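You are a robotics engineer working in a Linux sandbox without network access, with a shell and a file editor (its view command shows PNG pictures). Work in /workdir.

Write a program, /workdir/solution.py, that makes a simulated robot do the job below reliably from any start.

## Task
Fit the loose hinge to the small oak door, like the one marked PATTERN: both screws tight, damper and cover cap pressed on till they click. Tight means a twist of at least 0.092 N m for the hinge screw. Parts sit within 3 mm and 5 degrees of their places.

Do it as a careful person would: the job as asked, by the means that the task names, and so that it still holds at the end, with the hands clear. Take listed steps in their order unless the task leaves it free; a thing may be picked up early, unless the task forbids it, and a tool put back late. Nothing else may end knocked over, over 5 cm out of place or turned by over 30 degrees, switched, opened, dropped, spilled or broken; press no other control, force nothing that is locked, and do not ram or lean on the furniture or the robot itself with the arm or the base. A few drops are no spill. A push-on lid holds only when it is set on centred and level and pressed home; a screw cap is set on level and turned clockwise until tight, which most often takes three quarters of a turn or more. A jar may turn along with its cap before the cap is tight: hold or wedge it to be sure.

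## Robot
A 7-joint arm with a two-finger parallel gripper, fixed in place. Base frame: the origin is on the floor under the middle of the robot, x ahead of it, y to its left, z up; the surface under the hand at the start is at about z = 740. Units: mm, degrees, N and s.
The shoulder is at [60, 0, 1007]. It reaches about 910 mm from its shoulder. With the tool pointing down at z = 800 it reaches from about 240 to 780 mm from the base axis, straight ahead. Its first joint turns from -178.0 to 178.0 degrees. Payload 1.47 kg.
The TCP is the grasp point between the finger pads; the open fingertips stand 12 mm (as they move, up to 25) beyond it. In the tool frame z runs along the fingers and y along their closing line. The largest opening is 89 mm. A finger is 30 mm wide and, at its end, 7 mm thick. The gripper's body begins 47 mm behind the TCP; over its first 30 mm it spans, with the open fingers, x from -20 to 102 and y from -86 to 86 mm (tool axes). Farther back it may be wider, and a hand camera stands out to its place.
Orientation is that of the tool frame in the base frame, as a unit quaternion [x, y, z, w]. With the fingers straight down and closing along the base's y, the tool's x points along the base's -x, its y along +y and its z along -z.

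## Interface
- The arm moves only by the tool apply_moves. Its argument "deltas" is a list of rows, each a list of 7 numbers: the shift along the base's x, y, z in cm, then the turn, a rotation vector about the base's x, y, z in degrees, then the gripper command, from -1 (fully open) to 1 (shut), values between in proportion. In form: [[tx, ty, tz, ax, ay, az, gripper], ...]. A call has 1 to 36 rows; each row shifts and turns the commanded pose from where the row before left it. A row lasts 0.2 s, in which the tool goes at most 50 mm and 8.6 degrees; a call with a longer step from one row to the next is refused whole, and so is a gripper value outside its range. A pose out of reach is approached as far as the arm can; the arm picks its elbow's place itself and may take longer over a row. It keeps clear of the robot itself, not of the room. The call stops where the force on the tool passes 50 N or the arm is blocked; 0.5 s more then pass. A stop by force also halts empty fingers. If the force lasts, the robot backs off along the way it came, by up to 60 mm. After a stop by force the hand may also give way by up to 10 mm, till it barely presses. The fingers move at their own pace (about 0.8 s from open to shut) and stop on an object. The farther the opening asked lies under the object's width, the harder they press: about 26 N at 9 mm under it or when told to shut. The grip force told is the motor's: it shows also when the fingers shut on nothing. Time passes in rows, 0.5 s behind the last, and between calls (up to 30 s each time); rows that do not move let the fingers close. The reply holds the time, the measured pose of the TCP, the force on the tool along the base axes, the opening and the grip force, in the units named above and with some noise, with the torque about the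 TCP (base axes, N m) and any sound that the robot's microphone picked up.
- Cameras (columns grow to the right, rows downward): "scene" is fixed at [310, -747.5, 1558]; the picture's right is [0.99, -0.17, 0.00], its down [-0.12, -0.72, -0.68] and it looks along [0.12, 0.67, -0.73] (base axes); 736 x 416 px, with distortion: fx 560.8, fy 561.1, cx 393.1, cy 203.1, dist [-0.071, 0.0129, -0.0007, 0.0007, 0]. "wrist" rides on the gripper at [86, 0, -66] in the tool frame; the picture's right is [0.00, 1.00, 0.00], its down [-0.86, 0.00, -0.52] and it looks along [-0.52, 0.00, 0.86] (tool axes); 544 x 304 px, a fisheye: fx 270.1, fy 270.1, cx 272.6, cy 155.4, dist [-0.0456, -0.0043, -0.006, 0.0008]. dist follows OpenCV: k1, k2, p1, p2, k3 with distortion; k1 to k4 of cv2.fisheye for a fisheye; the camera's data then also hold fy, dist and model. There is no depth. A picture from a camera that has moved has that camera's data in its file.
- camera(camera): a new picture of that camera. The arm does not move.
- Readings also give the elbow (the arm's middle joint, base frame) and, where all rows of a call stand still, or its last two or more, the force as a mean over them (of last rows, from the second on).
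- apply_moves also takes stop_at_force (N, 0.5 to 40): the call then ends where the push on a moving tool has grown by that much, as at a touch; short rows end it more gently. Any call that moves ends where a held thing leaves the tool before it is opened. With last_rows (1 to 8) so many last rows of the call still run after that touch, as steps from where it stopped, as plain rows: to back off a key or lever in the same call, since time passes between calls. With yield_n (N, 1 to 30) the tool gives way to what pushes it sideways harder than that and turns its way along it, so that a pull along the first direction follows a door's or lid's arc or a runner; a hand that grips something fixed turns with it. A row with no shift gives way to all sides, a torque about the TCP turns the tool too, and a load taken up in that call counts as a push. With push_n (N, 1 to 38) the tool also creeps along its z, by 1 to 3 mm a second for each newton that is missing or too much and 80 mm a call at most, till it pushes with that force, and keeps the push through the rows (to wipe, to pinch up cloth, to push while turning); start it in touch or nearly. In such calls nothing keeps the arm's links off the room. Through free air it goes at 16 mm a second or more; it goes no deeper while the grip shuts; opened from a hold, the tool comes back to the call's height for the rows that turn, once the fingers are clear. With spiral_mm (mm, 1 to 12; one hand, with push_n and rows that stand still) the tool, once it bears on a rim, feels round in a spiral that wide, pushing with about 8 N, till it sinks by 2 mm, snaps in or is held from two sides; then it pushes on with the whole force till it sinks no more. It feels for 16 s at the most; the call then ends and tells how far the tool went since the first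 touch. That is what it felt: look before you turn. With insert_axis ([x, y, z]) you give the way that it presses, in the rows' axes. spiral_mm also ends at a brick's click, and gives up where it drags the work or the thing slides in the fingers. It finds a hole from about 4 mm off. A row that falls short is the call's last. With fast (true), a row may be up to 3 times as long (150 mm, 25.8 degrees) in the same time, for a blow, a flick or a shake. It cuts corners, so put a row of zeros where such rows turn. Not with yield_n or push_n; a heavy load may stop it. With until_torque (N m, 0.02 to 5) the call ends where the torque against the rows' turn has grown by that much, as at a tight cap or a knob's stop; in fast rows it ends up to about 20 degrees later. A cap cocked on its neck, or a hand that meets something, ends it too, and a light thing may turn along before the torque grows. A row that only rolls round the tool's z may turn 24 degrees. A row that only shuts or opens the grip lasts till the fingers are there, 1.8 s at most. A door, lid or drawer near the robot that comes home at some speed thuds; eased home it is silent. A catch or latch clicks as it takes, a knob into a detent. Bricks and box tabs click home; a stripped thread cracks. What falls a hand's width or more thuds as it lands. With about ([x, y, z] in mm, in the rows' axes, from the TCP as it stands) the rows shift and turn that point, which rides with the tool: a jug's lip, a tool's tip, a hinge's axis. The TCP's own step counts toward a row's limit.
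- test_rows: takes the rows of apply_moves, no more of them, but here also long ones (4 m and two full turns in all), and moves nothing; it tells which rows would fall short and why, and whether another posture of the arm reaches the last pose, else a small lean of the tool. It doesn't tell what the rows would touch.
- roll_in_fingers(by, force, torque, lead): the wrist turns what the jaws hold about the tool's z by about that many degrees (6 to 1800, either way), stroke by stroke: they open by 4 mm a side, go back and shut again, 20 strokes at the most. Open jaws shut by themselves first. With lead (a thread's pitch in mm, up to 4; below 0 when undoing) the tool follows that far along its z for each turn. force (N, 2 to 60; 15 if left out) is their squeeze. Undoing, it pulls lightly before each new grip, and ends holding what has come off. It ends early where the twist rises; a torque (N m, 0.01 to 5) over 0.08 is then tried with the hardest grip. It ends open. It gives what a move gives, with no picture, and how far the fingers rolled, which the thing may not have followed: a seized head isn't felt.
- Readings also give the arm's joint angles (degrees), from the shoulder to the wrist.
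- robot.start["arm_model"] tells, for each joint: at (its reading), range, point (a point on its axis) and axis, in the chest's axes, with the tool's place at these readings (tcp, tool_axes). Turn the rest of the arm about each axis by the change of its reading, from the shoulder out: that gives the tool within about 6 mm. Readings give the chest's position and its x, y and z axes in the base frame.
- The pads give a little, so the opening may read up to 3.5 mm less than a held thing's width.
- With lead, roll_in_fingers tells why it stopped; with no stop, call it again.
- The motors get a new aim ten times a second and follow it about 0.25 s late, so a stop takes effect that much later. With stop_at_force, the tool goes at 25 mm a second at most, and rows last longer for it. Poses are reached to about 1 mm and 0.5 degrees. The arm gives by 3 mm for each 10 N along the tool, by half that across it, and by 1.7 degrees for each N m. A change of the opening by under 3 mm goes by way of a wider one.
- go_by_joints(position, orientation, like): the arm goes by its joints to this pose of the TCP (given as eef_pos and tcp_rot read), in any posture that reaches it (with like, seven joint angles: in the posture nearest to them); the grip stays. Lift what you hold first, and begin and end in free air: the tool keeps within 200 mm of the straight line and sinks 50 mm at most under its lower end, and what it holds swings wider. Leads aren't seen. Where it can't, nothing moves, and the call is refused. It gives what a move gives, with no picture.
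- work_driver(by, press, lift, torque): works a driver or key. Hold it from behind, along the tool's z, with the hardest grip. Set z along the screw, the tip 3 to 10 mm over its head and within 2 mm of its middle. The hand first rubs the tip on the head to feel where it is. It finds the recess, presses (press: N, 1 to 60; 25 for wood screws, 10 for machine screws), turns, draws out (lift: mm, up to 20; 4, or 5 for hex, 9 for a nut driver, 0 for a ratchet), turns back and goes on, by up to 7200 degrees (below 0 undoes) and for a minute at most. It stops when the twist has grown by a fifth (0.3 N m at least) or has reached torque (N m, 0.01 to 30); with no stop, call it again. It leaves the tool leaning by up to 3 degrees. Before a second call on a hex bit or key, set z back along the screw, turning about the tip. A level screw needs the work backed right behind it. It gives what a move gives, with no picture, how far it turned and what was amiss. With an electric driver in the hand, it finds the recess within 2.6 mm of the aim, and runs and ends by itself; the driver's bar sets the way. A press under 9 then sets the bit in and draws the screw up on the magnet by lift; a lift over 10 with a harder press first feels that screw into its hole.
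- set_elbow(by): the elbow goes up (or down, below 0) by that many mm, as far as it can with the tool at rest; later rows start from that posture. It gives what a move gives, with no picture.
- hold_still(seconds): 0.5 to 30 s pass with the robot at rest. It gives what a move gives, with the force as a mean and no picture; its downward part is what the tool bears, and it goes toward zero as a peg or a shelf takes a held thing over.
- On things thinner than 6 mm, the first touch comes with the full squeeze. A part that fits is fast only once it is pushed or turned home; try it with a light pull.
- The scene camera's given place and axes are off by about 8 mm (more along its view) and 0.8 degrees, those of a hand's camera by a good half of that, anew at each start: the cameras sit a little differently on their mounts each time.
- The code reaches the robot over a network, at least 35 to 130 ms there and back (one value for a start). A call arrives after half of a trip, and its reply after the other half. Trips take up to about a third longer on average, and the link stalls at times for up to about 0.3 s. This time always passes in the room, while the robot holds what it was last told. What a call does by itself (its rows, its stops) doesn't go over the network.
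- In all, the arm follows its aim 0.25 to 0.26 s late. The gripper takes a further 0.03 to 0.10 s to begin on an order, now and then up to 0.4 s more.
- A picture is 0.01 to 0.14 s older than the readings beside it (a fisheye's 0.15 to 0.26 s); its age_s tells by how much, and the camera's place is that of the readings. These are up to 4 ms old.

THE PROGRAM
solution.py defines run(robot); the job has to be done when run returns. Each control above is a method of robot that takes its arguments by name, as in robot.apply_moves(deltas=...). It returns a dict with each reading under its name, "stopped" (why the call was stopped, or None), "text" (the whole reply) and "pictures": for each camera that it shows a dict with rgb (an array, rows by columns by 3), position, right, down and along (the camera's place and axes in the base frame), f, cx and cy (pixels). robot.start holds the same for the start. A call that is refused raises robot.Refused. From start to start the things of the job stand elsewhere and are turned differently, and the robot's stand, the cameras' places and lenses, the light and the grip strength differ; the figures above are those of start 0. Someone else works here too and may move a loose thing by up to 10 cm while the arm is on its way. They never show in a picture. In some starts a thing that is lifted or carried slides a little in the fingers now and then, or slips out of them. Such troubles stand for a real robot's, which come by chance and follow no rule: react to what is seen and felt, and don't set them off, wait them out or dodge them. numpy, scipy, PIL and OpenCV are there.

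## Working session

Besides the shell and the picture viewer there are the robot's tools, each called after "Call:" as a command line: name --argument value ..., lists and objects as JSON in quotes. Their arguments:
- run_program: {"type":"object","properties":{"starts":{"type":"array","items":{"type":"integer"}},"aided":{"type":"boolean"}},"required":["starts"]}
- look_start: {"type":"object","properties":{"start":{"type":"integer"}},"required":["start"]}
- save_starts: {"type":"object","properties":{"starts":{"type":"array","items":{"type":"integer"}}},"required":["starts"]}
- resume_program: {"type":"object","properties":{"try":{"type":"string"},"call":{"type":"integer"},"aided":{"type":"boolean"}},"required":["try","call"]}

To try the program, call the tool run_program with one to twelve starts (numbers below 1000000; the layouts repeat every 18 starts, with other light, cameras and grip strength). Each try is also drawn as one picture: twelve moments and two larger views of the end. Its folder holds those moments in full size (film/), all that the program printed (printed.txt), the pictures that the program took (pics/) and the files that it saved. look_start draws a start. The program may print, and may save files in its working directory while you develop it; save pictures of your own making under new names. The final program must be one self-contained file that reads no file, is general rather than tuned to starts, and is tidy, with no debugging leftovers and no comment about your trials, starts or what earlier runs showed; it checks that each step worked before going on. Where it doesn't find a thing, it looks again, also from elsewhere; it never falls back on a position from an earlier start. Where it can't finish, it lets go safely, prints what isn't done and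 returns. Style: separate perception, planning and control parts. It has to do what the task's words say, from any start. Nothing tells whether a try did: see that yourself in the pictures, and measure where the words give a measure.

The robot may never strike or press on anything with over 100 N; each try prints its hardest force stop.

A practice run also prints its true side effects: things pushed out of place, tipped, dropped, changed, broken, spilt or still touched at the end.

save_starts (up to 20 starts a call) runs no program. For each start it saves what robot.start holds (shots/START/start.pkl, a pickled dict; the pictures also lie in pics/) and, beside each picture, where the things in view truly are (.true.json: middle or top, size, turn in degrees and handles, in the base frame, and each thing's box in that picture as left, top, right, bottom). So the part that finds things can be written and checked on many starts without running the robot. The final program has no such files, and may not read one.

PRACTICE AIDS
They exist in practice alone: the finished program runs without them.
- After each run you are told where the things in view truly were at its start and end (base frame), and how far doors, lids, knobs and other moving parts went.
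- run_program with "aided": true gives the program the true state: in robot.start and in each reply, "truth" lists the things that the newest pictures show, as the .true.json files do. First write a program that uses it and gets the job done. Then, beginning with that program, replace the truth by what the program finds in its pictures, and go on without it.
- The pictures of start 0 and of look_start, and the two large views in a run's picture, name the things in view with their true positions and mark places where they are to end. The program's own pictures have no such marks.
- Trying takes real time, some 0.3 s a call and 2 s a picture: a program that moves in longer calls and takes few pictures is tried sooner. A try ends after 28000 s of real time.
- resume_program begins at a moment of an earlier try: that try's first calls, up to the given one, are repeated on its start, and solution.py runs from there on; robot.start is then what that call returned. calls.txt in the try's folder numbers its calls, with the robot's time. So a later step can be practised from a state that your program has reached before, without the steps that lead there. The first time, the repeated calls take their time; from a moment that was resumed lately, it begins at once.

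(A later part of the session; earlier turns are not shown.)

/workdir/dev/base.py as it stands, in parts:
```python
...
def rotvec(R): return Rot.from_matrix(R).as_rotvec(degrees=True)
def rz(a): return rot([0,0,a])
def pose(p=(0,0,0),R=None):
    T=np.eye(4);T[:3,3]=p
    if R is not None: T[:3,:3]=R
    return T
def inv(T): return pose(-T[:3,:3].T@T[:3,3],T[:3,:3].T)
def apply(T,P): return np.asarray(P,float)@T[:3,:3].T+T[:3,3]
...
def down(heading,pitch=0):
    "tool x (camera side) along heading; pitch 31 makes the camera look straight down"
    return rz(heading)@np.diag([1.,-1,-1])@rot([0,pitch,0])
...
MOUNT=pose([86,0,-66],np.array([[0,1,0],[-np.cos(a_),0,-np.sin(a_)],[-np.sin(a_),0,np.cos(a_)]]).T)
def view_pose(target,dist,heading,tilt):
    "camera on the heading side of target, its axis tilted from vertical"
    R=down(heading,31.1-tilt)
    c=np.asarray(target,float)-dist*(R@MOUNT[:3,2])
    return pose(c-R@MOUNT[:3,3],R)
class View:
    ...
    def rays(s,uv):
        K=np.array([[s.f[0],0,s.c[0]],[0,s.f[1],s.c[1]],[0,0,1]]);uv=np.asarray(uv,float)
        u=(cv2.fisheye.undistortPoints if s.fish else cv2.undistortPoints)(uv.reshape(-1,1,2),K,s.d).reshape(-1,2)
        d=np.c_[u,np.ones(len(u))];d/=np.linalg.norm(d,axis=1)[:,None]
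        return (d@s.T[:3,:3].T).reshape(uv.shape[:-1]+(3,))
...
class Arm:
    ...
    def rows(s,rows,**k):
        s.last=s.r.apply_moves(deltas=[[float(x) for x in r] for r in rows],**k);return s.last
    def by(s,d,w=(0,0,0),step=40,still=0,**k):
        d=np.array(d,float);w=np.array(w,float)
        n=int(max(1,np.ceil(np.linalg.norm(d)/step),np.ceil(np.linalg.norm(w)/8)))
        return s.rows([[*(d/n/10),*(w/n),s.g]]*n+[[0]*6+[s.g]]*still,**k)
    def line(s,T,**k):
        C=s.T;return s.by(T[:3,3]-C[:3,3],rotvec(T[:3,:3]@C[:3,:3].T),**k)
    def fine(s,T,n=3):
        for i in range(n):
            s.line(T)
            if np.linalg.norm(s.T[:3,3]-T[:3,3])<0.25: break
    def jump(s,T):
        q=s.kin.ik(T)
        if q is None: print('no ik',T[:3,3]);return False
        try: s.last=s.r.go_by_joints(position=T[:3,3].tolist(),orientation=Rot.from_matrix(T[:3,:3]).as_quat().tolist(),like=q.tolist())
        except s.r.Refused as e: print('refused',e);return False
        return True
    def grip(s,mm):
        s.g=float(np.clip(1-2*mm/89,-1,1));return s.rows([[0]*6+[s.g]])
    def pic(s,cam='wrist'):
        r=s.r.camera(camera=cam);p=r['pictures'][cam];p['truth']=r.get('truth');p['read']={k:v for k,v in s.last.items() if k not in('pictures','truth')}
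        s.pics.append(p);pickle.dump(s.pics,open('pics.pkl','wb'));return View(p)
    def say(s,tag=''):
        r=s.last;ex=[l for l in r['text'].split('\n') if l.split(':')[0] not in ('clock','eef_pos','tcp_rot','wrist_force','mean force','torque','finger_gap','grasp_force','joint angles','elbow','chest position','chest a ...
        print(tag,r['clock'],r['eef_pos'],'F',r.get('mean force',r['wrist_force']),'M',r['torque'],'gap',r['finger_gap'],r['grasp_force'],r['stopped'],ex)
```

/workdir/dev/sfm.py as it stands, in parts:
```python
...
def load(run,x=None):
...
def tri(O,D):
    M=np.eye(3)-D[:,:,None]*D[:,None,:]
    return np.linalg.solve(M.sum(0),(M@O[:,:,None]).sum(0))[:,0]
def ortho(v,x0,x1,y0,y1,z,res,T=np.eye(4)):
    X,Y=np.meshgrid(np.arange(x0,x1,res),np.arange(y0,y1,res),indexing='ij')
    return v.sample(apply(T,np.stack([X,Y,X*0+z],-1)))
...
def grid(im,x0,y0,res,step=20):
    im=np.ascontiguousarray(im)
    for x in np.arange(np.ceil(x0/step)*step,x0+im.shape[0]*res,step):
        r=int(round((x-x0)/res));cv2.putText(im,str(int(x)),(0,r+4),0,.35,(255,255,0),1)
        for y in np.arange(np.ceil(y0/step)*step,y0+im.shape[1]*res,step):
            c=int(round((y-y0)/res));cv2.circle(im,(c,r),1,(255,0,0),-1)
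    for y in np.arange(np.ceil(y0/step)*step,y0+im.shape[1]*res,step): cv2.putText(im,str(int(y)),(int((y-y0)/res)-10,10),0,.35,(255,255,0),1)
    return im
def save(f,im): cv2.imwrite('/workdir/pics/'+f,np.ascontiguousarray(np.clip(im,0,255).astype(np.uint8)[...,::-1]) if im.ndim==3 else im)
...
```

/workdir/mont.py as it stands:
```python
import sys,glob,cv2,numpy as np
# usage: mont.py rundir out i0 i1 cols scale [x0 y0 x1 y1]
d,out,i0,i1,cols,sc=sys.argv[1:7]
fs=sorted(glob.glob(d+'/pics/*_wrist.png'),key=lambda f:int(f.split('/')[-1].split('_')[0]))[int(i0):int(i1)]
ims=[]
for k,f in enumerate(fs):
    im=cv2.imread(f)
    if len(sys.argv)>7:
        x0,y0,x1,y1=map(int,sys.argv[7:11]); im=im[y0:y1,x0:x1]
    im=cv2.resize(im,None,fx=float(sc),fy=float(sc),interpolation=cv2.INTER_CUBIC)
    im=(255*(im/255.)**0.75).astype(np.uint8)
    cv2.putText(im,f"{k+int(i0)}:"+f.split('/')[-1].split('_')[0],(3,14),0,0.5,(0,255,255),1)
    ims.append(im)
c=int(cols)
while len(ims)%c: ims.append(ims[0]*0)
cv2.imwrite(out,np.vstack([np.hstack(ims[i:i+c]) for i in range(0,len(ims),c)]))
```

View /workdir/pics/a.png

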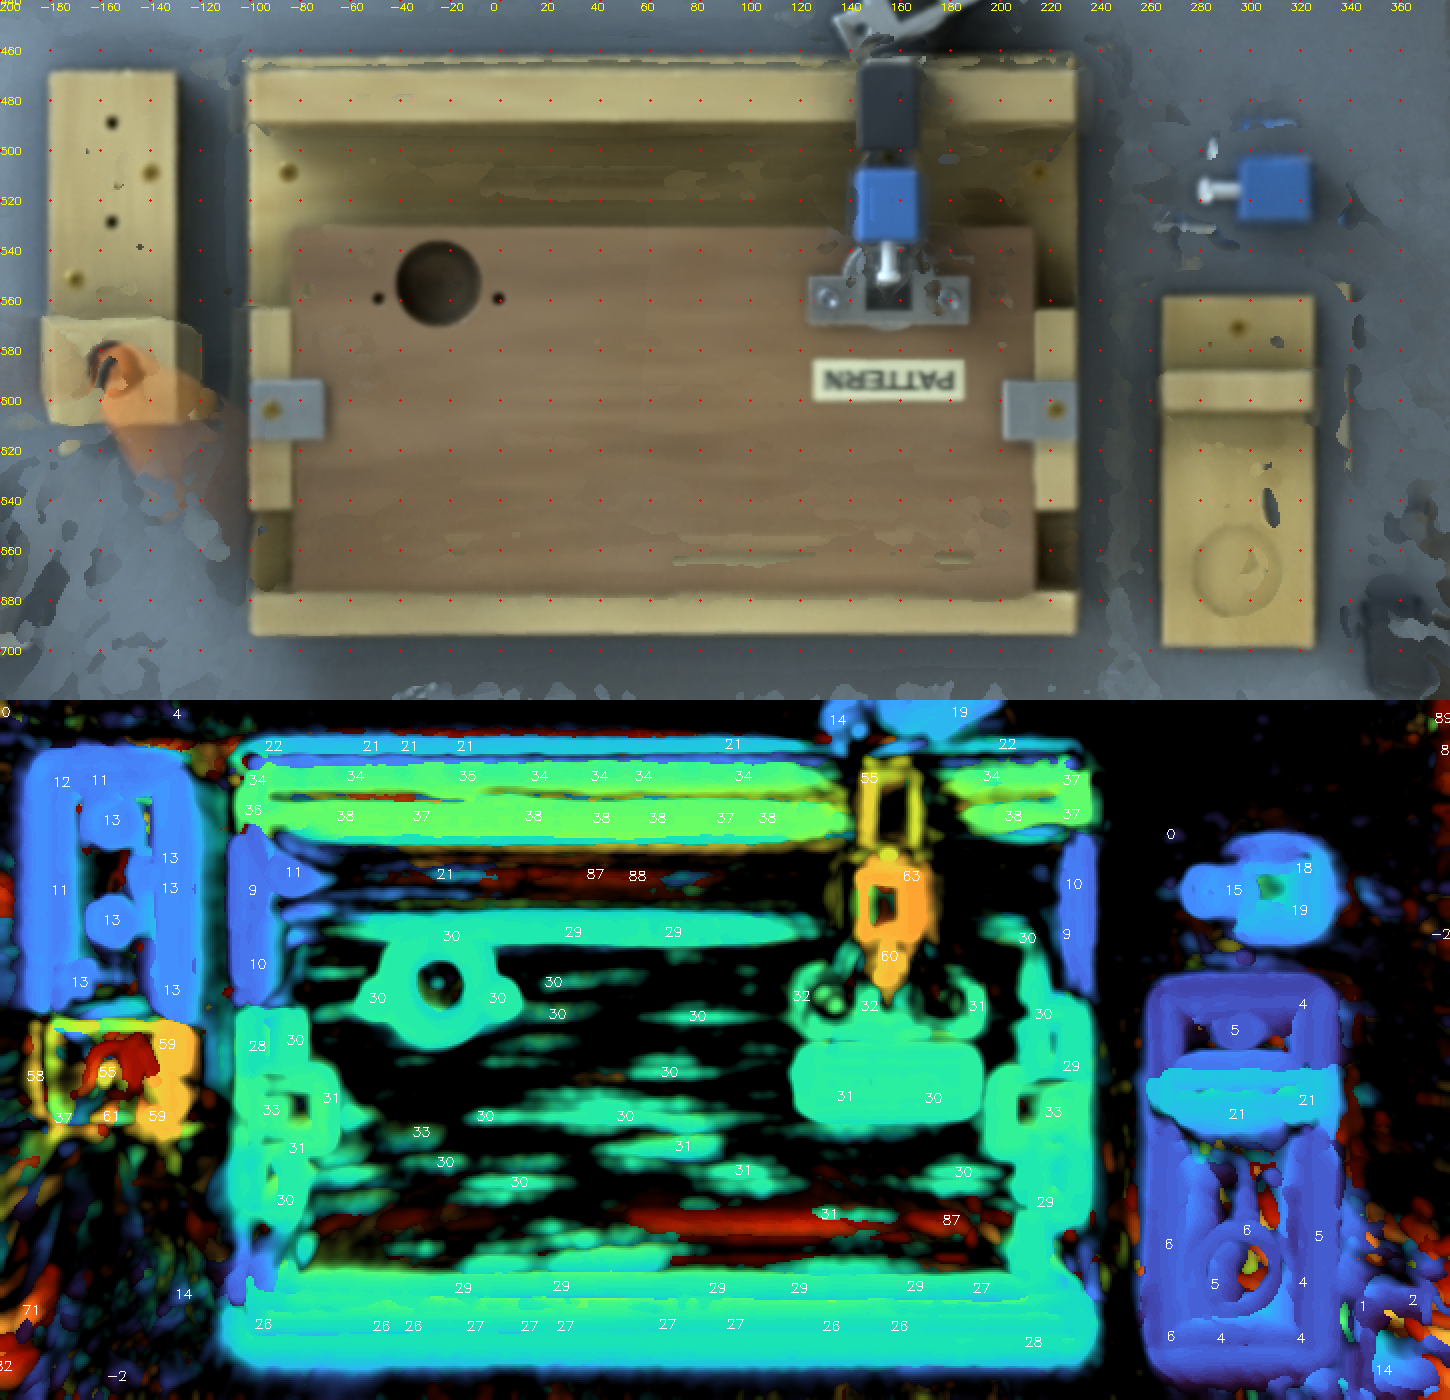

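```bash
cd /workdir; cat > t.py <<'E'
import sys;sys.path.insert(0,'dev')
from sfm import *
V=load('runs/003_start16')[28:]
def uv(p,c,r): return ((np.array(p,float)-[391*c,264*r])+.5)/1.15-.5+[100,30]
obs={0:uv([(516,891),(598,850),(591,940),(607,972),(622,1001)],1,3),4:uv([(525,1139),(504,1221),(587,1213),(620,1219),(652,1224)],1,4),5:uv([(967,1117),(1059,1150),(987,1214),(974,1239),(964,1261)],2,4)}
P=np.array([tri(np.array([V[i].T[:3,3] for i in obs]),np.array([V[i].rays(obs[i][k]) for i in obs])) for k in range(5)])
for it in range(4):
    y=P[0]-P[1];y/=np.linalg.norm(y);x=P[2]-P[4];x/=np.linalg.norm(x);z=np.cross(x,y);z/=np.linalg.norm(z);R=np.array([x,np.cross(z,x),z]).T
    for k in range(5):
        O=[];D=[]
        for v in V[:7]:
            im=ortho(v,-4,4.01,-4,4.01,0,.25,pose(P[k],R)).astype(float)
            g=-im.mean(-1) if k!=3 else im[...,0]-im[...,2]
            X,Y=np.meshgrid(*[np.arange(-4,4.01,.25)]*2,indexing='ij');m=np.hypot(X,Y)<4
            w=np.clip(g-(g[m].max()+np.percentile(g[m],25))/2,0,None)*m
            c=apply(pose(P[k],R),[(w*X).sum()/w.sum(),(w*Y).sum()/w.sum(),0]);O.append(v.T[:3,3]);d=c-O[-1];D.append(d/np.linalg.norm(d))
        P[k]=tri(np.array(O),np.array(D))
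        if it==3: print(np.linalg.norm(np.cross(P[k]-O,D),axis=1))
T=pose((P[0]+P[1])/2,R)@pose([-6,0,-1.5]);print(T,apply(inv(T),P),np.degrees(np.arccos(z[2])),apply(inv(T),[404,147,751]));np.save('Th.npy',T)
def mos(z,vs):
    return grid(np.clip(np.mean([ortho(V[i],-100,25,-38,38,z,.16,T) for i in vs],0)*1.5,0,255).astype(np.uint8),-100,-38,.16,10)
save('a.png',np.hstack([mos(1.5,[0,1,2,4,5]),mos(apply(inv(T),P)[2,2],[0,1,2,4,5]),mos(1.5,[0])]))
E
time python3 t.py
```

```text
[2.01 1.36 1.26 0.16 1.95 1.27 0.97]
[1.73 1.19 3.41 2.1  2.43 1.41 1.94]
[1.94 0.16 0.76 0.63 0.43 0.12 0.42]
[0.3  0.15 0.45 0.71 0.4  0.45 0.49]
[1.29 0.12 0.76 0.46 0.45 0.28 0.37]
[[  0.87   0.1   -0.49 438.16]
 [  0.43   0.34   0.84 166.14]
 [  0.25  -0.93   0.26 751.54]
 [  0.     0.     0.     1.  ]] [[ -3.19  47.93   1.24]
 [ 15.19 -47.93   1.76]
 [-32.94 -23.66   5.02]
 [-52.86 -23.76   4.56]
 [-71.94 -23.65   4.99]] 75.1004213881554 [-38.02  -9.36   0.49]
real	0m1.171s
user	0m1.184s
sys	0m0.174s
```

View /workdir/pics/a.png

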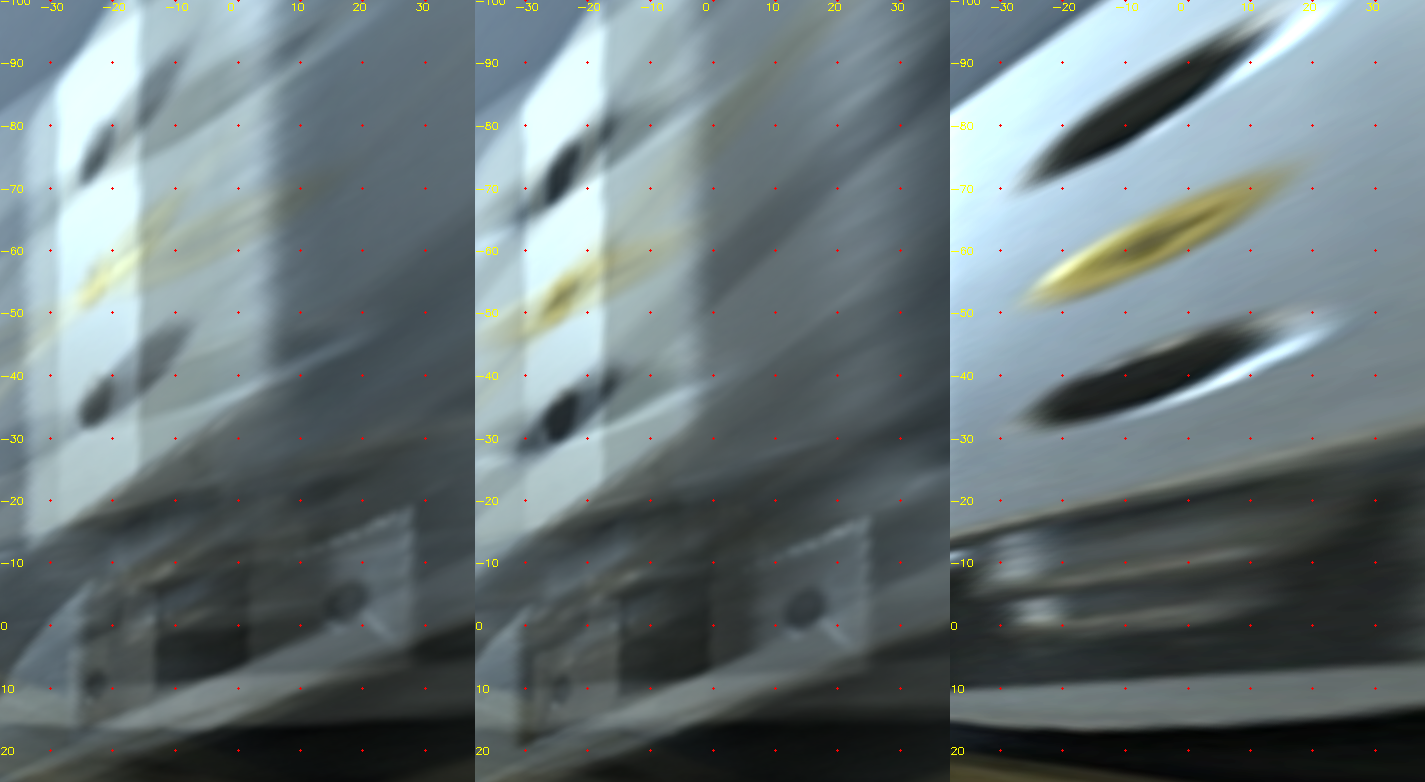

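```bash
cd /workdir; sed -i 's/(525,1139),(504,1221)/(504,1221),(525,1139)/' t.py; python3 t.py
```

```text
[0.29 0.12 0.33 0.38 0.64 0.11 0.14]
[0.66 0.22 0.12 0.44 0.51 0.29 0.74]
[0.41 0.21 0.62 0.4  0.7  0.38 0.12]
[0.19 0.7  0.5  0.39 0.51 0.81 0.31]
[0.38 0.3  0.62 0.12 0.62 0.5  0.08]
[[  0.87  -0.44  -0.23 436.14]
 [  0.43   0.9   -0.09 163.18]
 [  0.25  -0.02   0.97 754.25]
 [  0.     0.     0.     1.  ]] [[  5.98  24.11   1.5 ]
 [  6.02 -24.11   1.5 ]
 [-30.87  -0.16  20.63]
 [-50.38  -0.53  20.62]
 [-69.88  -0.16  20.63]] 14.290734927206708 [-35.68  -0.36   5.71]
```

View /workdir/pics/a.png

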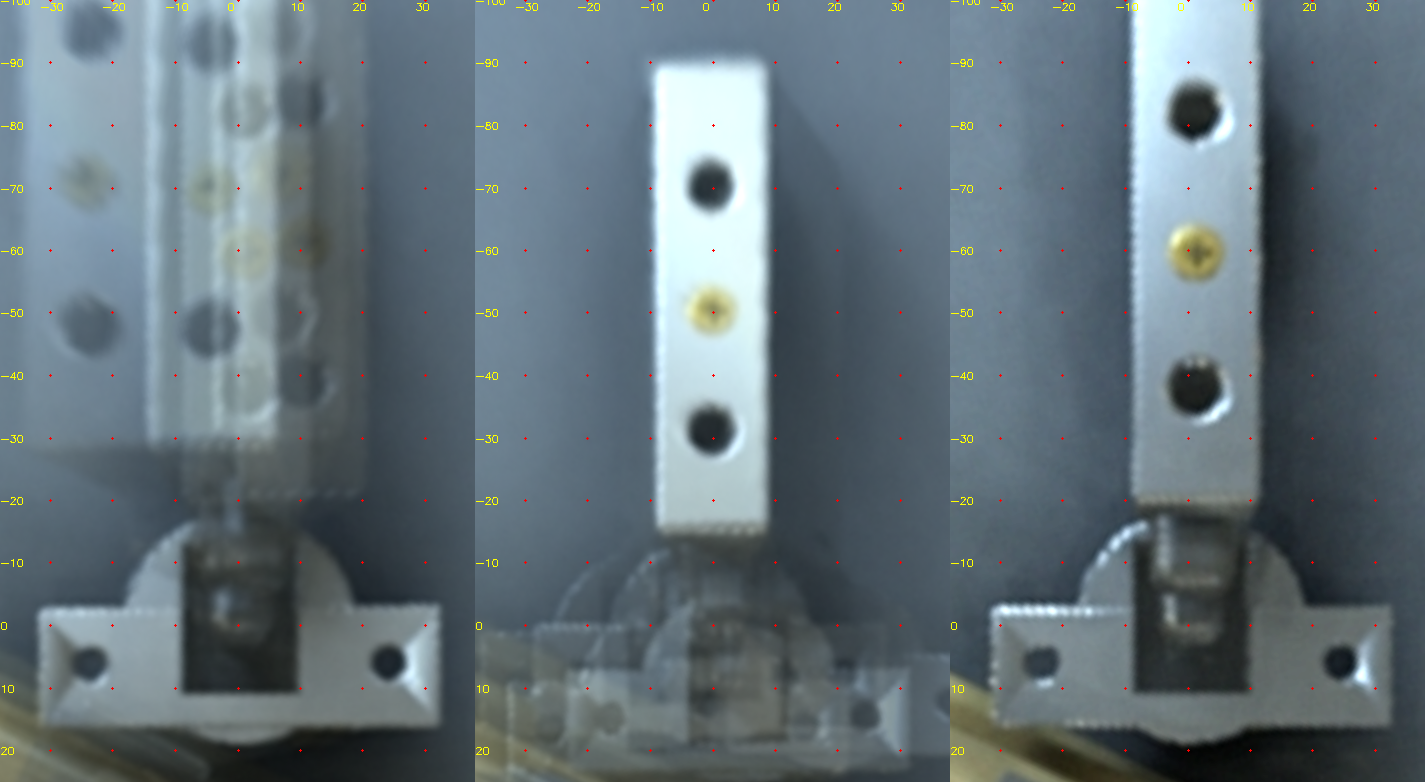

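```bash
cd /workdir; cat > t.py <<'E'
import sys;sys.path.insert(0,'dev')
from sfm import *
V=load('runs/003_start16')
E=np.array([v.read['eef_pos'] for v in V]);T=np.array([v.T0 for v in V]);Q=Rot.from_quat([v.read['tcp_rot'] for v in V]).as_matrix()
Rm=Rot.from_matrix(Q.transpose(0,2,1)@T[:,:3,:3]).mean().as_matrix();print(rotvec(MOUNT[:3,:3].T@Rm))
R=T[:,:3,:3]@Rm.T
def res(x): return (T[:,:3,3]-R@x[:3]-E@rz(x[6]).T-x[3:6])
s=least_squares(lambda x:res(x).ravel(),np.zeros(7));print(s.x,res(s.x).std(0));print(res(s.x).T)
E
python3 t.py
cat > solution.py <<'E'
import sys; sys.path.insert(0,'/workdir/dev')
from base import *
B=np.array([-1.7,.8,0])
def W(T): return pose(-B)@T
def run(robot):
    a=Arm(robot)
    a.jump(pose([400,0,900],down(0)))
    # accuracy of small moves
    for d in [(1,0,0),(1,0,0),(-1,0,0),(-.3,0,0),(-.3,0,0),(0,.3,0),(0,.3,0),(0,-.3,0),(0,-1,0),(0,0,-5),(0,0,-5),(0,0,5),(0,0,0),(0,0,0)]:
        p=a.T[:3,3];a.by(d);print(d,a.T[:3,3]-p)
    for g in (89,60,40,24,18,9,0):
        a.grip(g);a.line(pose([400,0,775],down(0)));a.say('grip%d'%g);a.pic()
        a.by([0,0,-30],step=1,stop_at_force=3);a.say('touch');a.by([0,0,20])
    a.grip(40)
    Th=np.load('/workdir/Th.npy')
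    G=pose([-45,0,31],down(0))
    a.line(pose([400,0,900],down(0)))
    a.line(W(Th@G@pose([0,0,-60])));a.pic()
    a.fine(W(Th@G@pose([0,0,-20])));a.say('pre')
    a.line(W(Th@G),stop_at_force=5);a.say('at');a.pic()
    a.grip(0);a.say('shut');a.pic()
    a.by([0,0,80]);a.say('up');a.pic()
    C=pose([553,-25,770])
    a.line(W(C@pose([0,0,60])@G));a.pic()
    a.fine(W(C@pose([0,0,20])@G));a.say('over');a.pic();print(a.pics[-1]['truth'][0])
E
```

```text
[-0.04 -0.    0.01]
[ 86.41   0.01 -66.21  -1.39   0.34  -0.34   0.01] [0.14 0.17 0.17]
[[ 0.04 -0.09 -0.1   0.13  0.05 -0.27  0.15 -0.02  0.07 -0.11  0.1  -0.09  0.04  0.08  0.01  0.41 -0.22  0.19 -0.17 -0.32 -0.07 -0.05  0.01  0.09 -0.07  0.26  0.06  0.07 -0.14 -0.02 -0.07  0.19
   0.12 -0.02 -0.06 -0.08 -0.1 ]
 [-0.06  0.06 -0.21 -0.04  0.06  0.06 -0.04  0.13  0.07 -0.07 -0.09 -0.13  0.05  0.42 -0.07  0.52 -0.24  0.23 -0.22  0.15  0.18 -0.17 -0.2   0.03  0.13 -0.11 -0.11 -0.04  0.15 -0.19 -0.07  0.17
  -0.2  -0.07  0.04 -0.14  0.02]
 [ 0.06 -0.26 -0.33  0.02  0.03 -0.08  0.05 -0.08 -0.09 -0.    0.1   0.16 -0.17  0.14  0.03  0.27  0.15  0.24 -0.01 -0.09  0.23 -0.3   0.12 -0.32 -0.13  0.16  0.01  0.36 -0.23 -0.25  0.11  0.2
  -0.16 -0.02  0.13 -0.02 -0.03]]
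```

Call:
run_program --starts '[16]' --aided true

```text
start 16: the program ran to its end; ended at 74 s after 69 calls; force stops 0; side effects: flap hinge is still touched; picture: runs/004_start16/film.png
truly, at the start (base frame, mm): loose cup hinge middle [404.0, 147.0, 751.0], turned -64.0 degrees; hinge screw middle [416.0, -209.0, 748.0], turned 72.0 degrees; hinge screw middle [746.0, -62.0, 748.0], turned -86.0 degrees; clip-on damper middle [517.0, 302.0, 750.0], turned 180.0 degrees; hinge cover cap middle [698.0, 357.0, 746.0], turned -85.0 degrees; orange cross screwdriver middle [589.0, -155.0, 833.0], turned 0.0 degrees; yellow plug middle [562.0, -241.0, 746.0], turned -176.0 degrees; red plug middle [563.0, -300.0, 746.0], turned -135.0 degrees; red link lead middle [505.0, -412.0, 743.0]
truly, at the end (base frame, mm): loose cup hinge middle [515.0, -26.0, 796.0], turned -90.0 degrees; hinge screw middle [416.0, -209.0, 748.0], turned 72.0 degrees; hinge screw middle [746.0, -62.0, 748.0], turned -86.0 degrees; clip-on damper middle [517.0, 302.0, 750.0], turned 180.0 degrees; hinge cover cap middle [698.0, 357.0, 746.0], turned -85.0 degrees; orange cross screwdriver middle [589.0, -155.0, 833.0], turned 0.0 degrees; yellow plug middle [562.0, -241.0, 746.0], turned -176.0 degrees; red plug middle [563.0, -300.0, 746.0], turned -135.0 degrees; red link lead middle [505.0, -412.0, 743.0]
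0.7, -0.3] M [0.0, -0.01, 0.02] gap 24.0 0.0 None []
touch 41.0 [399.3, -1.3, 765.2] F [-0.4, 0.0, 0.3] M [0.0, 0.0, -0.01] gap 24.0 0.1 stopped in row 11: the force on the tool changed by as much as was asked; the commanded pose now lies on the row's line, as far along as the tool got ["stopped in row 11: the force on the tool changed by as much as was asked; the commanded pose now lies on the row's line, as far along as the tool got"]
grip18 43.6 [399.2, 0.1, 773.8] F [-0.5, -0.8, 0.3] M [0.03, 0.0, -0.01] gap 18.0 0.0 None []
touch 46.4 [399.3, 0.4, 765.3] F [0.4, 0.3, -0.3] M [-0.01, 0.01, 0.0] gap 18.0 0.0 stopped in row 11: the force on the tool changed by as much as was asked; the commanded pose now lies on the row's line, as far along as the tool got ["stopped in row 11: the force on the tool changed by as much as was asked; the commanded pose now lies on the row's line, as far along as the tool got"]
grip9 49.0 [400.5, -1.5, 775.0] F [0.1, -0.3, 1.0] M [0.0, -0.02, 0.02] gap 8.1 0.1 None []
touch 52.0 [402.1, -1.2, 765.2] F [0.1, -0.4, -0.2] M [0.02, -0.01, 0.0] gap 8.1 0.1 stopped in row 11: the force on the tool changed by as much as was asked; the commanded pose now lies on the row's line, as far along as the tool got ["stopped in row 11: the force on the tool changed by as much as was asked; the commanded pose now lies on the row's line, as far along as the tool got"]
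grip0 54.6 [400.8, 0.5, 775.2] F [0.8, 0.8, -0.6] M [0.02, 0.03, 0.02] gap 0.1 22.9 None []
touch 57.8 [399.5, 1.1, 764.6] F [0.7, 0.6, 0.7] M [0.01, -0.01, 0.03] gap 0.1 22.4 stopped in row 13: the force on the tool changed by as much as was asked; the commanded pose now lies on the row's line, as far along as the tool got ["stopped in row 13: the force on the tool changed by as much as was asked; the commanded pose now lies on the row's line, as far along as the tool got"]
pre 65.2 [387.9, 137.9, 792.6] F [0.4, 0.3, 0.3] M [-0.01, 0.0, -0.01] gap 40.0 0.0 None []
at 66.7 [393.5, 141.4, 772.7] F [-0.2, 0.0, -0.2] M [0.0, 0.01, 0.0] gap 40.0 0.1 None []
shut 68.0 [393.1, 141.6, 772.6] F [-0.03, -0.21, 0.0] M [0.03, 0.0, -0.04] gap 17.8 27.8 None []
up 69.0 [392.6, 139.2, 856.3] F [-0.4, -0.6, -0.4] M [0.0, -0.02, 0.01] gap 17.8 27.8 None []
over 73.7 [508.0, -26.1, 819.7] F [0.0, -0.8, -0.2] M [-0.02, -0.01, -0.02] gap 17.8 27.6 None []
{'name': 'loose cup hinge', 'centre': [515.0, -26.0, 796.0], 'size': [64.0, 107.0, 33.0], 'yaw': -90.0, 'tilt': 1, 'foot_top_z': [779.0, 813.0]}
```

```bash
cd /workdir; cut -c1-110 runs/004_start16/printed.txt | head -24; sed -i "s/r\['stopped'\],ex)/[e.replace('; the commanded pose now lies on the row\\\\'s line, as far along as the tool got','').replace('the force on the tool changed by as much as was asked','force') for e in ex])/" dev/base.py; tail -1 dev/base.py; python3 mont.py runs/004_start16 pics/a.png 1 14 4 1 70 80 480 304
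```

```text
(1, 0, 0) [ 0.8 -0.7  0.1]
(1, 0, 0) [0.6 0.8 0. ]
(-1, 0, 0) [-0.8  0.6 -0.1]
(-0.3, 0, 0) [-0.6 -1.1  0. ]
(-0.3, 0, 0) [0. 0. 0.]
(0, 0.3, 0) [0. 0. 0.]
(0, 0.3, 0) [0. 0. 0.]
(0, -0.3, 0) [0.  0.1 0. ]
(0, -1, 0) [ 0.3 -1.4  0.3]
(0, 0, -5) [ 0.5  0.2 -4.9]
(0, 0, -5) [-0.3  0.6 -4.7]
(0, 0, 5) [0.4 1.1 4.4]
(0, 0, 0) [ 0.2 -0.5  0.5]
(0, 0, 0) [-0.1  0.  -0.1]
grip89 17.3 [399.6, 0.3, 776.0] F [-0.8, 0.2, 0.0] M [-0.02, -0.02, 0.01] gap 88.6 0.1 None []
touch 22.7 [399.8, -0.2, 752.3] F [-0.5, 0.0, -0.5] M [0.01, 0.01, -0.03] gap 88.6 0.1 stopped in row 24: the 
grip60 25.5 [398.7, -0.7, 774.3] F [-0.4, -0.1, -0.2] M [-0.03, 0.0, 0.05] gap 60.1 0.0 None []
touch 29.2 [398.6, -1.0, 761.1] F [0.3, 0.1, 0.3] M [-0.01, 0.01, 0.02] gap 60.1 0.1 stopped in row 15: the fo
grip40 32.0 [399.8, -0.1, 775.0] F [0.0, -0.1, -0.9] M [0.03, -0.01, 0.0] gap 40.3 0.0 None []
touch 35.2 [400.0, -1.0, 764.5] F [-0.2, -0.2, -0.3] M [-0.02, 0.01, -0.02] gap 40.3 0.1 stopped in row 13: th
grip24 38.0 [399.4, -0.3, 775.6] F [0.0, -0.7, -0.3] M [0.0, -0.01, 0.02] gap 24.0 0.0 None []
touch 41.0 [399.3, -1.3, 765.2] F [-0.4, 0.0, 0.3] M [0.0, 0.0, -0.01] gap 24.0 0.1 stopped in row 11: the for
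grip18 43.6 [399.2, 0.1, 773.8] F [-0.5, -0.8, 0.3] M [0.03, 0.0, -0.01] gap 18.0 0.0 None []
touch 46.4 [399.3, 0.4, 765.3] F [0.4, 0.3, -0.3] M [-0.01, 0.01, 0.0] gap 18.0 0.0 stopped in row 11: the for
        print(tag,r['clock'],r['eef_pos'],'F',r.get('mean force',r['wrist_force']),'M',r['torque'],'gap',r['finger_gap'],r['grasp_force'],[e.replace('; the commanded pose now lies on the row\'s line, as far along as the tool got','').replace('the force on the tool changed by as much as was asked','force') for e in ex])
```

View /workdir/pics/a.png

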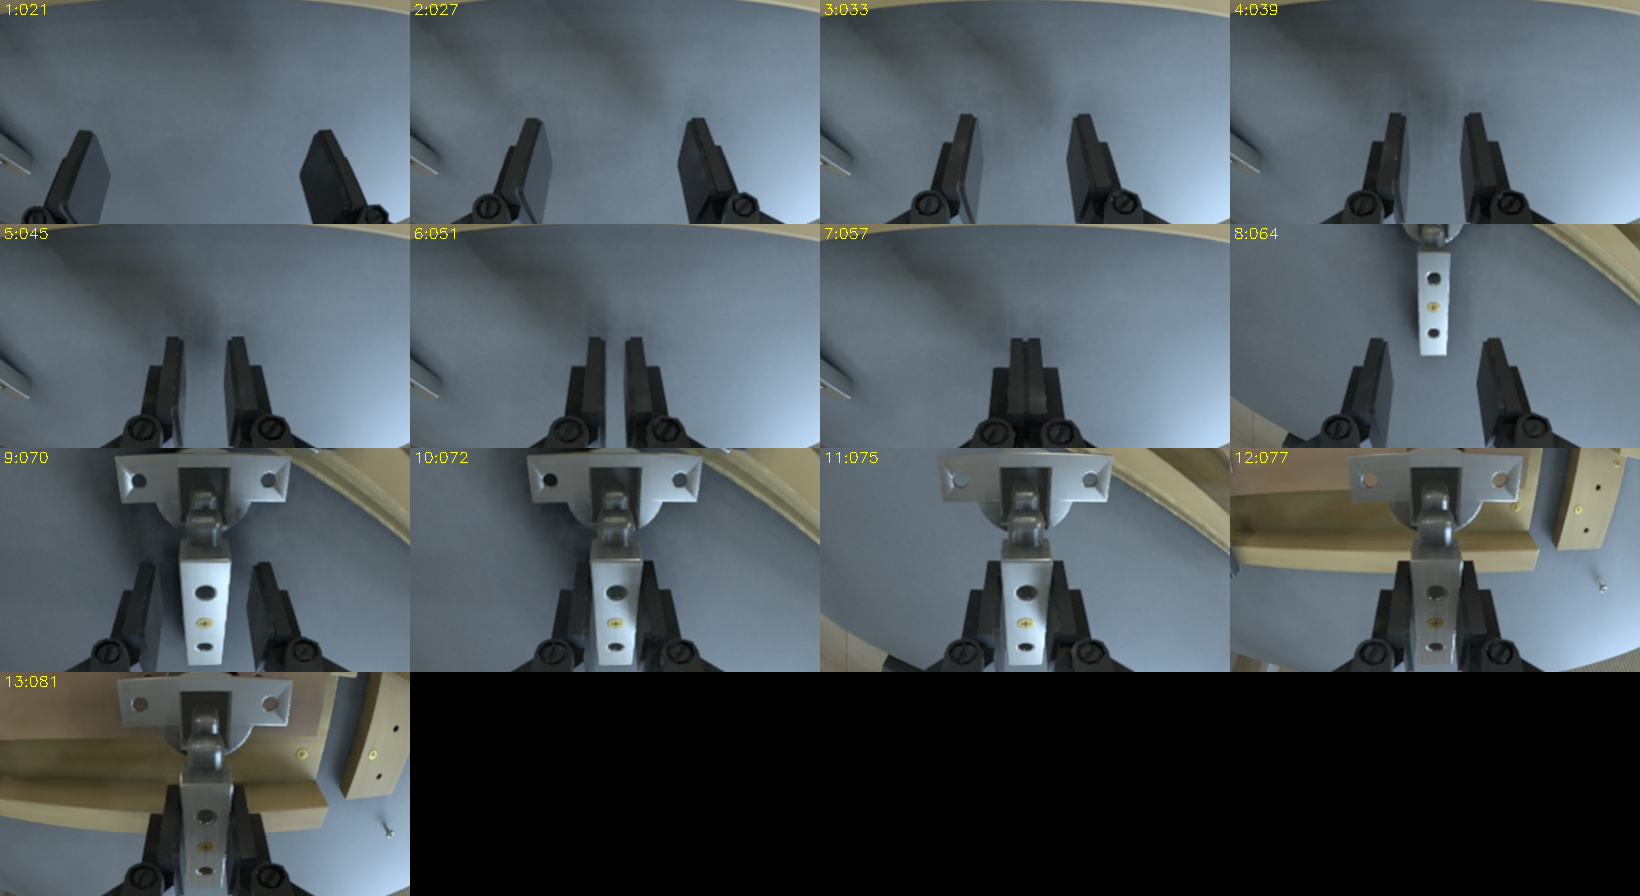

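```bash
cd /workdir; cat > solution.py <<'E'
import sys; sys.path.insert(0,'/workdir/dev')
from base import *
B=np.array([-1.4,.35,-.3])
def W(T): return pose(-B)@T
def tr(a,n):
    for t in a.pics[-1]['truth']:
        if n in t['name']: print('   ',t['name'],t['centre'],t['yaw'],t['tilt'],t['foot_top_z'])
def run(robot):
    a=Arm(robot);a.g=1
    G=pose([-45,0,31],down(0));C=pose([553,-25,770])
    a.fine(W(C@pose([1,0,13])@G));a.say('over')
    a.by([0,0,-16],step=1.5,stop_at_force=8);a.say('down');a.pic();tr(a,'cup')
    a.rows([[0]*6+[1]]*5,push_n=15);a.say('push');a.pic();tr(a,'cup')
    a.grip(30);a.by([0,0,30]);a.pic();tr(a,'cup')
    a.line(W(view_pose([559,-25,770],150,0,10)));a.pic()
    a.line(pose([416,-25,900],down(0)))
    a.line(pose([416,-209,900],down(-30)));a.grip(22)
    a.fine(W(pose([416,-209,800],down(-30))));a.pic()
    a.fine(W(pose([416,-209,757+25-6],down(-30))));a.say('at');a.pic()
    a.grip(0);a.say('shut');a.pic();tr(a,'hinge screw')
    a.by([0,0,60]);a.pic();tr(a,'hinge screw');a.say('up')
    a.line(pose([416,0,860],down(0)))
    a.line(W(pose([559,-1,860],down(0))));
    a.fine(W(pose([559,-1,820],down(0))));a.pic();tr(a,'hinge screw');a.say('over')
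    for d in [(1,0,0),(1,0,0),(-1,0,0),(-.3,0,0),(-.3,0,0),(-.3,0,0),(0,.3,0),(0,.3,0),(0,.3,0),(0,.3,0),(0,-.3,0),(0,-1,0),(0,0,-2),(0,0,-2),(0,0,-2),(0,0,6),(0,0,0),(0,0,0)]:
        p=a.T[:3,3];a.by(d);print(d,a.T[:3,3]-p)
E
```

```text
(no output)
```

Call:
resume_program --try "004_start16" --call 69 --aided true

```text
start 16: the program ran to its end; ended at 120 s after 51 calls; force stops 0; side effects: none; picture: runs/005_start16/film.png
truly, at the start (base frame, mm): loose cup hinge middle [404.0, 147.0, 751.0], turned -64.0 degrees; hinge screw middle [416.0, -209.0, 748.0], turned 72.0 degrees; hinge screw middle [746.0, -62.0, 748.0], turned -86.0 degrees; clip-on damper middle [517.0, 302.0, 750.0], turned 180.0 degrees; hinge cover cap middle [698.0, 357.0, 746.0], turned -85.0 degrees; orange cross screwdriver middle [589.0, -155.0, 833.0], turned 0.0 degrees; yellow plug middle [562.0, -241.0, 746.0], turned -176.0 degrees; red plug middle [563.0, -300.0, 746.0], turned -135.0 degrees; red link lead middle [505.0, -412.0, 743.0]
truly, at the end (base frame, mm): loose cup hinge middle [518.0, -25.0, 776.0], turned -90.0 degrees; hinge screw middle [352.0, -168.0, 743.0], turned 60.0 degrees; hinge screw middle [746.0, -62.0, 748.0], turned -86.0 degrees; clip-on damper middle [517.0, 302.0, 750.0], turned 180.0 degrees; hinge cover cap middle [698.0, 357.0, 746.0], turned -85.0 degrees; orange cross screwdriver middle [589.0, -155.0, 833.0], turned 0.0 degrees; yellow plug middle [562.0, -241.0, 746.0], turned -176.0 degrees; red plug middle [563.0, -300.0, 746.0], turned -135.0 degrees; red link lead middle [505.0, -412.0, 743.0]
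over 76.2 [511.1, -26.1, 813.9] F [0.6, -0.4, -1.2] M [0.02, -0.03, -0.02] gap 18.0 28.0 []
down 79.3 [511.6, -24.8, 800.5] F [-0.3, 0.9, 0.1] M [-0.02, 0.02, 0.01] gap 18.0 27.3 ['stopped in row 11: force']
    loose cup hinge [518.0, -25.0, 777.0] -90.0 0 [760.0, 793.0]
push 81.0 [511.7, -24.7, 800.4] F [-6.72, 0.41, 13.24] M [-0.04, 0.37, 0.01] gap 18.0 27.9 []
    loose cup hinge [518.0, -25.0, 776.0] -90.0 0 [760.0, 793.0]
    loose cup hinge [518.0, -25.0, 776.0] -90.0 0 [760.0, 793.0]
at 95.6 [417.8, -209.8, 776.3] F [0.2, -0.1, 0.6] M [0.02, -0.01, 0.0] gap 21.8 0.1 []
shut 96.7 [417.7, -209.9, 776.3] F [-0.3, -0.17, -0.07] M [-0.02, 0.01, 0.0] gap 0.0 20.7 []
    hinge screw [352.0, -168.0, 743.0] 60.0 79 [736.0, 751.0]
    hinge screw [746.0, -62.0, 748.0] -86.0 0 [740.0, 757.0]
    hinge screw [352.0, -168.0, 743.0] 60.0 79 [736.0, 751.0]
    hinge screw [746.0, -62.0, 748.0] -86.0 0 [740.0, 757.0]
up 97.8 [416.0, -210.9, 838.9] F [-0.6, 0.1, 0.3] M [0.03, -0.03, -0.01] gap 0.0 21.0 []
    hinge screw [352.0, -168.0, 743.0] 60.0 79 [736.0, 751.0]
    hinge screw [746.0, -62.0, 748.0] -86.0 0 [740.0, 757.0]
over 105.2 [559.8, -1.7, 821.3] F [0.3, -0.1, 0.8] M [-0.03, 0.0, 0.01] gap 0.0 21.2 []
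(1, 0, 0) [ 1.1 -0.7  0. ]
(1, 0, 0) [ 1.1 -0.6  1.2]
(-1, 0, 0) [-0.8  0.8 -0.3]
(-0.3, 0, 0) [-0.8 -0.6  0.2]
(-0.3, 0, 0) [-0.4 -0.9 -1.3]
(-0.3, 0, 0) [-0.1  0.5  1.4]
(0, 0.3, 0) [ 0.6  0.8 -0.2]
(0, 0.3, 0) [ 0.4  0.9 -0.1]
(0, 0.3, 0) [ 0.  -0.2  0. ]
(0, 0.3, 0) [0. 0. 0.]
(0, -0.3, 0) [0. 0. 0.]
(0, -1, 0) [ 0.3 -1.2  0.2]
(0, 0, -2) [ 0.1 -0.1 -2.5]
(0, 0, -2) [-0.8 -0.8 -2.5]
(0, 0, -2) [-0.5  0.3 -2. ]
(0, 0, 6) [1.  0.4 6.2]
(0, 0, 0) [-0.2 -0.2 -0.1]
(0, 0, 0) [0. 0. 0.]
```

```bash
cd /workdir; ls runs/005_start16/pics | head -30; python3 mont.py runs/005_start16 pics/a.png 2 8 3 1; python3 -c "
import pickle
for p in pickle.load(open('runs/005_start16/pics.pkl','rb')): print(p['read']['clock'],p['read']['eef_pos'],[(t['centre'],t['tilt']) for t in p['truth'] if t['name']=='hinge screw'])"
```

```text
082_wrist.json
082_wrist.png
088_wrist.json
088_wrist.png
091_wrist.json
091_wrist.png
094_wrist.json
094_wrist.png
096_wrist.json
096_wrist.png
105_wrist.json
105_wrist.png
109_wrist.json
109_wrist.png
112_wrist.json
112_wrist.png
114_wrist.json
114_wrist.png
121_wrist.json
121_wrist.png
79.3 [511.6, -24.8, 800.5] [([416.0, -209.0, 748.0], 0), ([746.0, -62.0, 748.0], 0)]
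81.0 [511.7, -24.7, 800.4] [([416.0, -209.0, 748.0], 0), ([746.0, -62.0, 748.0], 0)]
83.3 [513.4, -25.5, 823.5] [([416.0, -209.0, 748.0], 0), ([746.0, -62.0, 748.0], 0)]
84.6 [529.3, -25.0, 826.0] [([416.0, -209.0, 748.0], 0), ([746.0, -62.0, 748.0], 0)]
93.1 [416.8, -209.0, 798.5] [([352.0, -168.0, 743.0], 79), ([746.0, -62.0, 748.0], 0)]
95.6 [417.8, -209.8, 776.3] [([352.0, -168.0, 743.0], 79), ([746.0, -62.0, 748.0], 0)]
96.7 [417.7, -209.9, 776.3] [([352.0, -168.0, 743.0], 79), ([746.0, -62.0, 748.0], 0)]
97.8 [416.0, -210.9, 838.9] [([352.0, -168.0, 743.0], 79), ([746.0, -62.0, 748.0], 0)]
105.2 [559.8, -1.7, 821.3] [([352.0, -168.0, 743.0], 79), ([746.0, -62.0, 748.0], 0)]
```

View /workdir/pics/a.png

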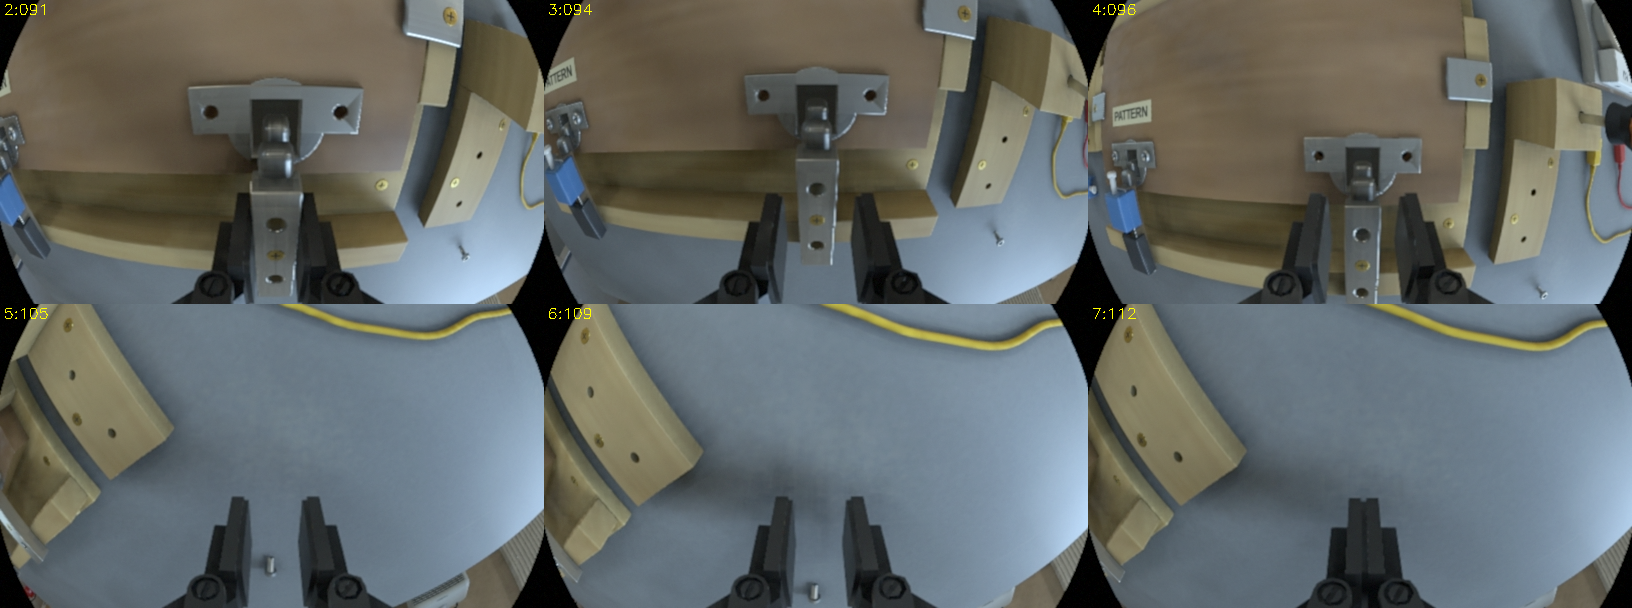

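```bash
cd /workdir; sed -n '76,86p' runs/005_start16/calls.txt | tr '\n' ';'; cat >> dev/base.py <<'E'
B16=np.array([-1.4,.35,-.3])
def W(T): return pose(-B16)@T
def tr(a,n):
    for t in a.pics[-1]['truth']:
        if n in t['name']: print('   ',t['name'],t['centre'],t['yaw'],t['tilt'],t['foot_top_z'])
E
cat > solution.py <<'E'
import sys; sys.path.insert(0,'/workdir/dev')
from base import *
def run(robot):
    a=Arm(robot);a.grip(22)
    a.by([0,0,40]);a.line(pose([746,-62,850],down(0)))
    a.fine(W(pose([746,-62,800],down(0))));a.pic();tr(a,'hinge screw')
    a.fine(W(pose([746,-62,757+25-6],down(0))));a.say('at');a.pic()
    a.grip(0);a.say('shut');a.pic();tr(a,'hinge screw')
    a.by([0,0,70]);a.pic();tr(a,'hinge screw');a.say('up')
    a.line(W(pose([559,-1,850],down(90))));
    a.fine(W(pose([559,-1,815],down(90))));a.pic();tr(a,'hinge screw');a.say('over')
    a.by([0,0,-20],step=1,stop_at_force=3);a.say('down');a.pic();tr(a,'hinge screw')
E
```

```text
76 81.1 s camera;77 82.5 s apply_moves;78 83.3 s apply_moves;79 83.4 s camera;80 84.6 s apply_moves;81 84.7 s camera;82 86.1 s apply_moves;83 88.5 s apply_moves;84 90.3 s apply_moves;85 91.5 s apply_moves;86 92.3 s apply_moves;
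```

Call:
resume_program --try "005_start16" --call 80 --aided true

```text
start 16: the program ran to its end; ended at 106 s after 22 calls; force stops 0; side effects: flap hinge is still touched; picture: runs/006_start16/film.png
truly, at the start (base frame, mm): loose cup hinge middle [404.0, 147.0, 751.0], turned -64.0 degrees; hinge screw middle [416.0, -209.0, 748.0], turned 72.0 degrees; hinge screw middle [746.0, -62.0, 748.0], turned -86.0 degrees; clip-on damper middle [517.0, 302.0, 750.0], turned 180.0 degrees; hinge cover cap middle [698.0, 357.0, 746.0], turned -85.0 degrees; orange cross screwdriver middle [589.0, -155.0, 833.0], turned 0.0 degrees; yellow plug middle [562.0, -241.0, 746.0], turned -176.0 degrees; red plug middle [563.0, -300.0, 746.0], turned -135.0 degrees; red link lead middle [505.0, -412.0, 743.0]
truly, at the end (base frame, mm): loose cup hinge middle [518.0, -25.0, 776.0], turned -90.0 degrees; hinge screw middle [416.0, -209.0, 748.0], turned 72.0 degrees; hinge screw middle [704.0, -130.0, 743.0], turned -73.0 degrees; clip-on damper middle [517.0, 302.0, 750.0], turned 180.0 degrees; hinge cover cap middle [698.0, 357.0, 746.0], turned -85.0 degrees; orange cross screwdriver middle [589.0, -155.0, 833.0], turned 0.0 degrees; yellow plug middle [562.0, -241.0, 746.0], turned -176.0 degrees; red plug middle [563.0, -300.0, 746.0], turned -135.0 degrees; red link lead middle [505.0, -412.0, 743.0]
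    hinge screw [416.0, -209.0, 748.0] 72.0 0 [740.0, 757.0]
    hinge screw [704.0, -130.0, 743.0] -73.0 79 [736.0, 751.0]
at 93.6 [748.5, -62.5, 776.5] F [1.1, -0.4, 0.2] M [0.0, -0.02, 0.02] gap 22.0 0.0 []
shut 94.7 [748.6, -62.5, 776.6] F [0.12, 0.0, -0.03] M [0.01, 0.05, 0.01] gap 0.0 22.0 []
    hinge screw [416.0, -209.0, 748.0] 72.0 0 [740.0, 757.0]
    hinge screw [704.0, -130.0, 743.0] -73.0 79 [736.0, 751.0]
    hinge screw [416.0, -209.0, 748.0] 72.0 0 [740.0, 757.0]
    hinge screw [704.0, -130.0, 743.0] -73.0 79 [736.0, 751.0]
up 95.9 [747.2, -64.7, 849.3] F [0.1, -0.2, 0.1] M [0.03, -0.03, 0.01] gap 0.0 21.0 []
    hinge screw [416.0, -209.0, 748.0] 72.0 0 [740.0, 757.0]
    hinge screw [704.0, -130.0, 743.0] -73.0 79 [736.0, 751.0]
over 101.6 [559.5, -1.8, 814.6] F [-0.1, 0.3, 0.4] M [0.01, 0.0, 0.01] gap 0.0 21.1 []
down 106.2 [558.5, -2.0, 797.5] F [-0.2, 0.2, 1.2] M [0.02, -0.01, 0.0] gap 0.0 22.1 ['stopped in row 20: force']
    hinge screw [416.0, -209.0, 748.0] 72.0 0 [740.0, 757.0]
    hinge screw [704.0, -130.0, 743.0] -73.0 79 [736.0, 751.0]
```

```bash
cd /workdir; python3 mont.py runs/006_start16 pics/a.png 1 7 3 3.4 195 130 355 250; tail -3 runs/006_start16/calls.txt
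```

```text
100 101.7 s camera
101 106.2 s apply_moves
102 106.2 s camera
```

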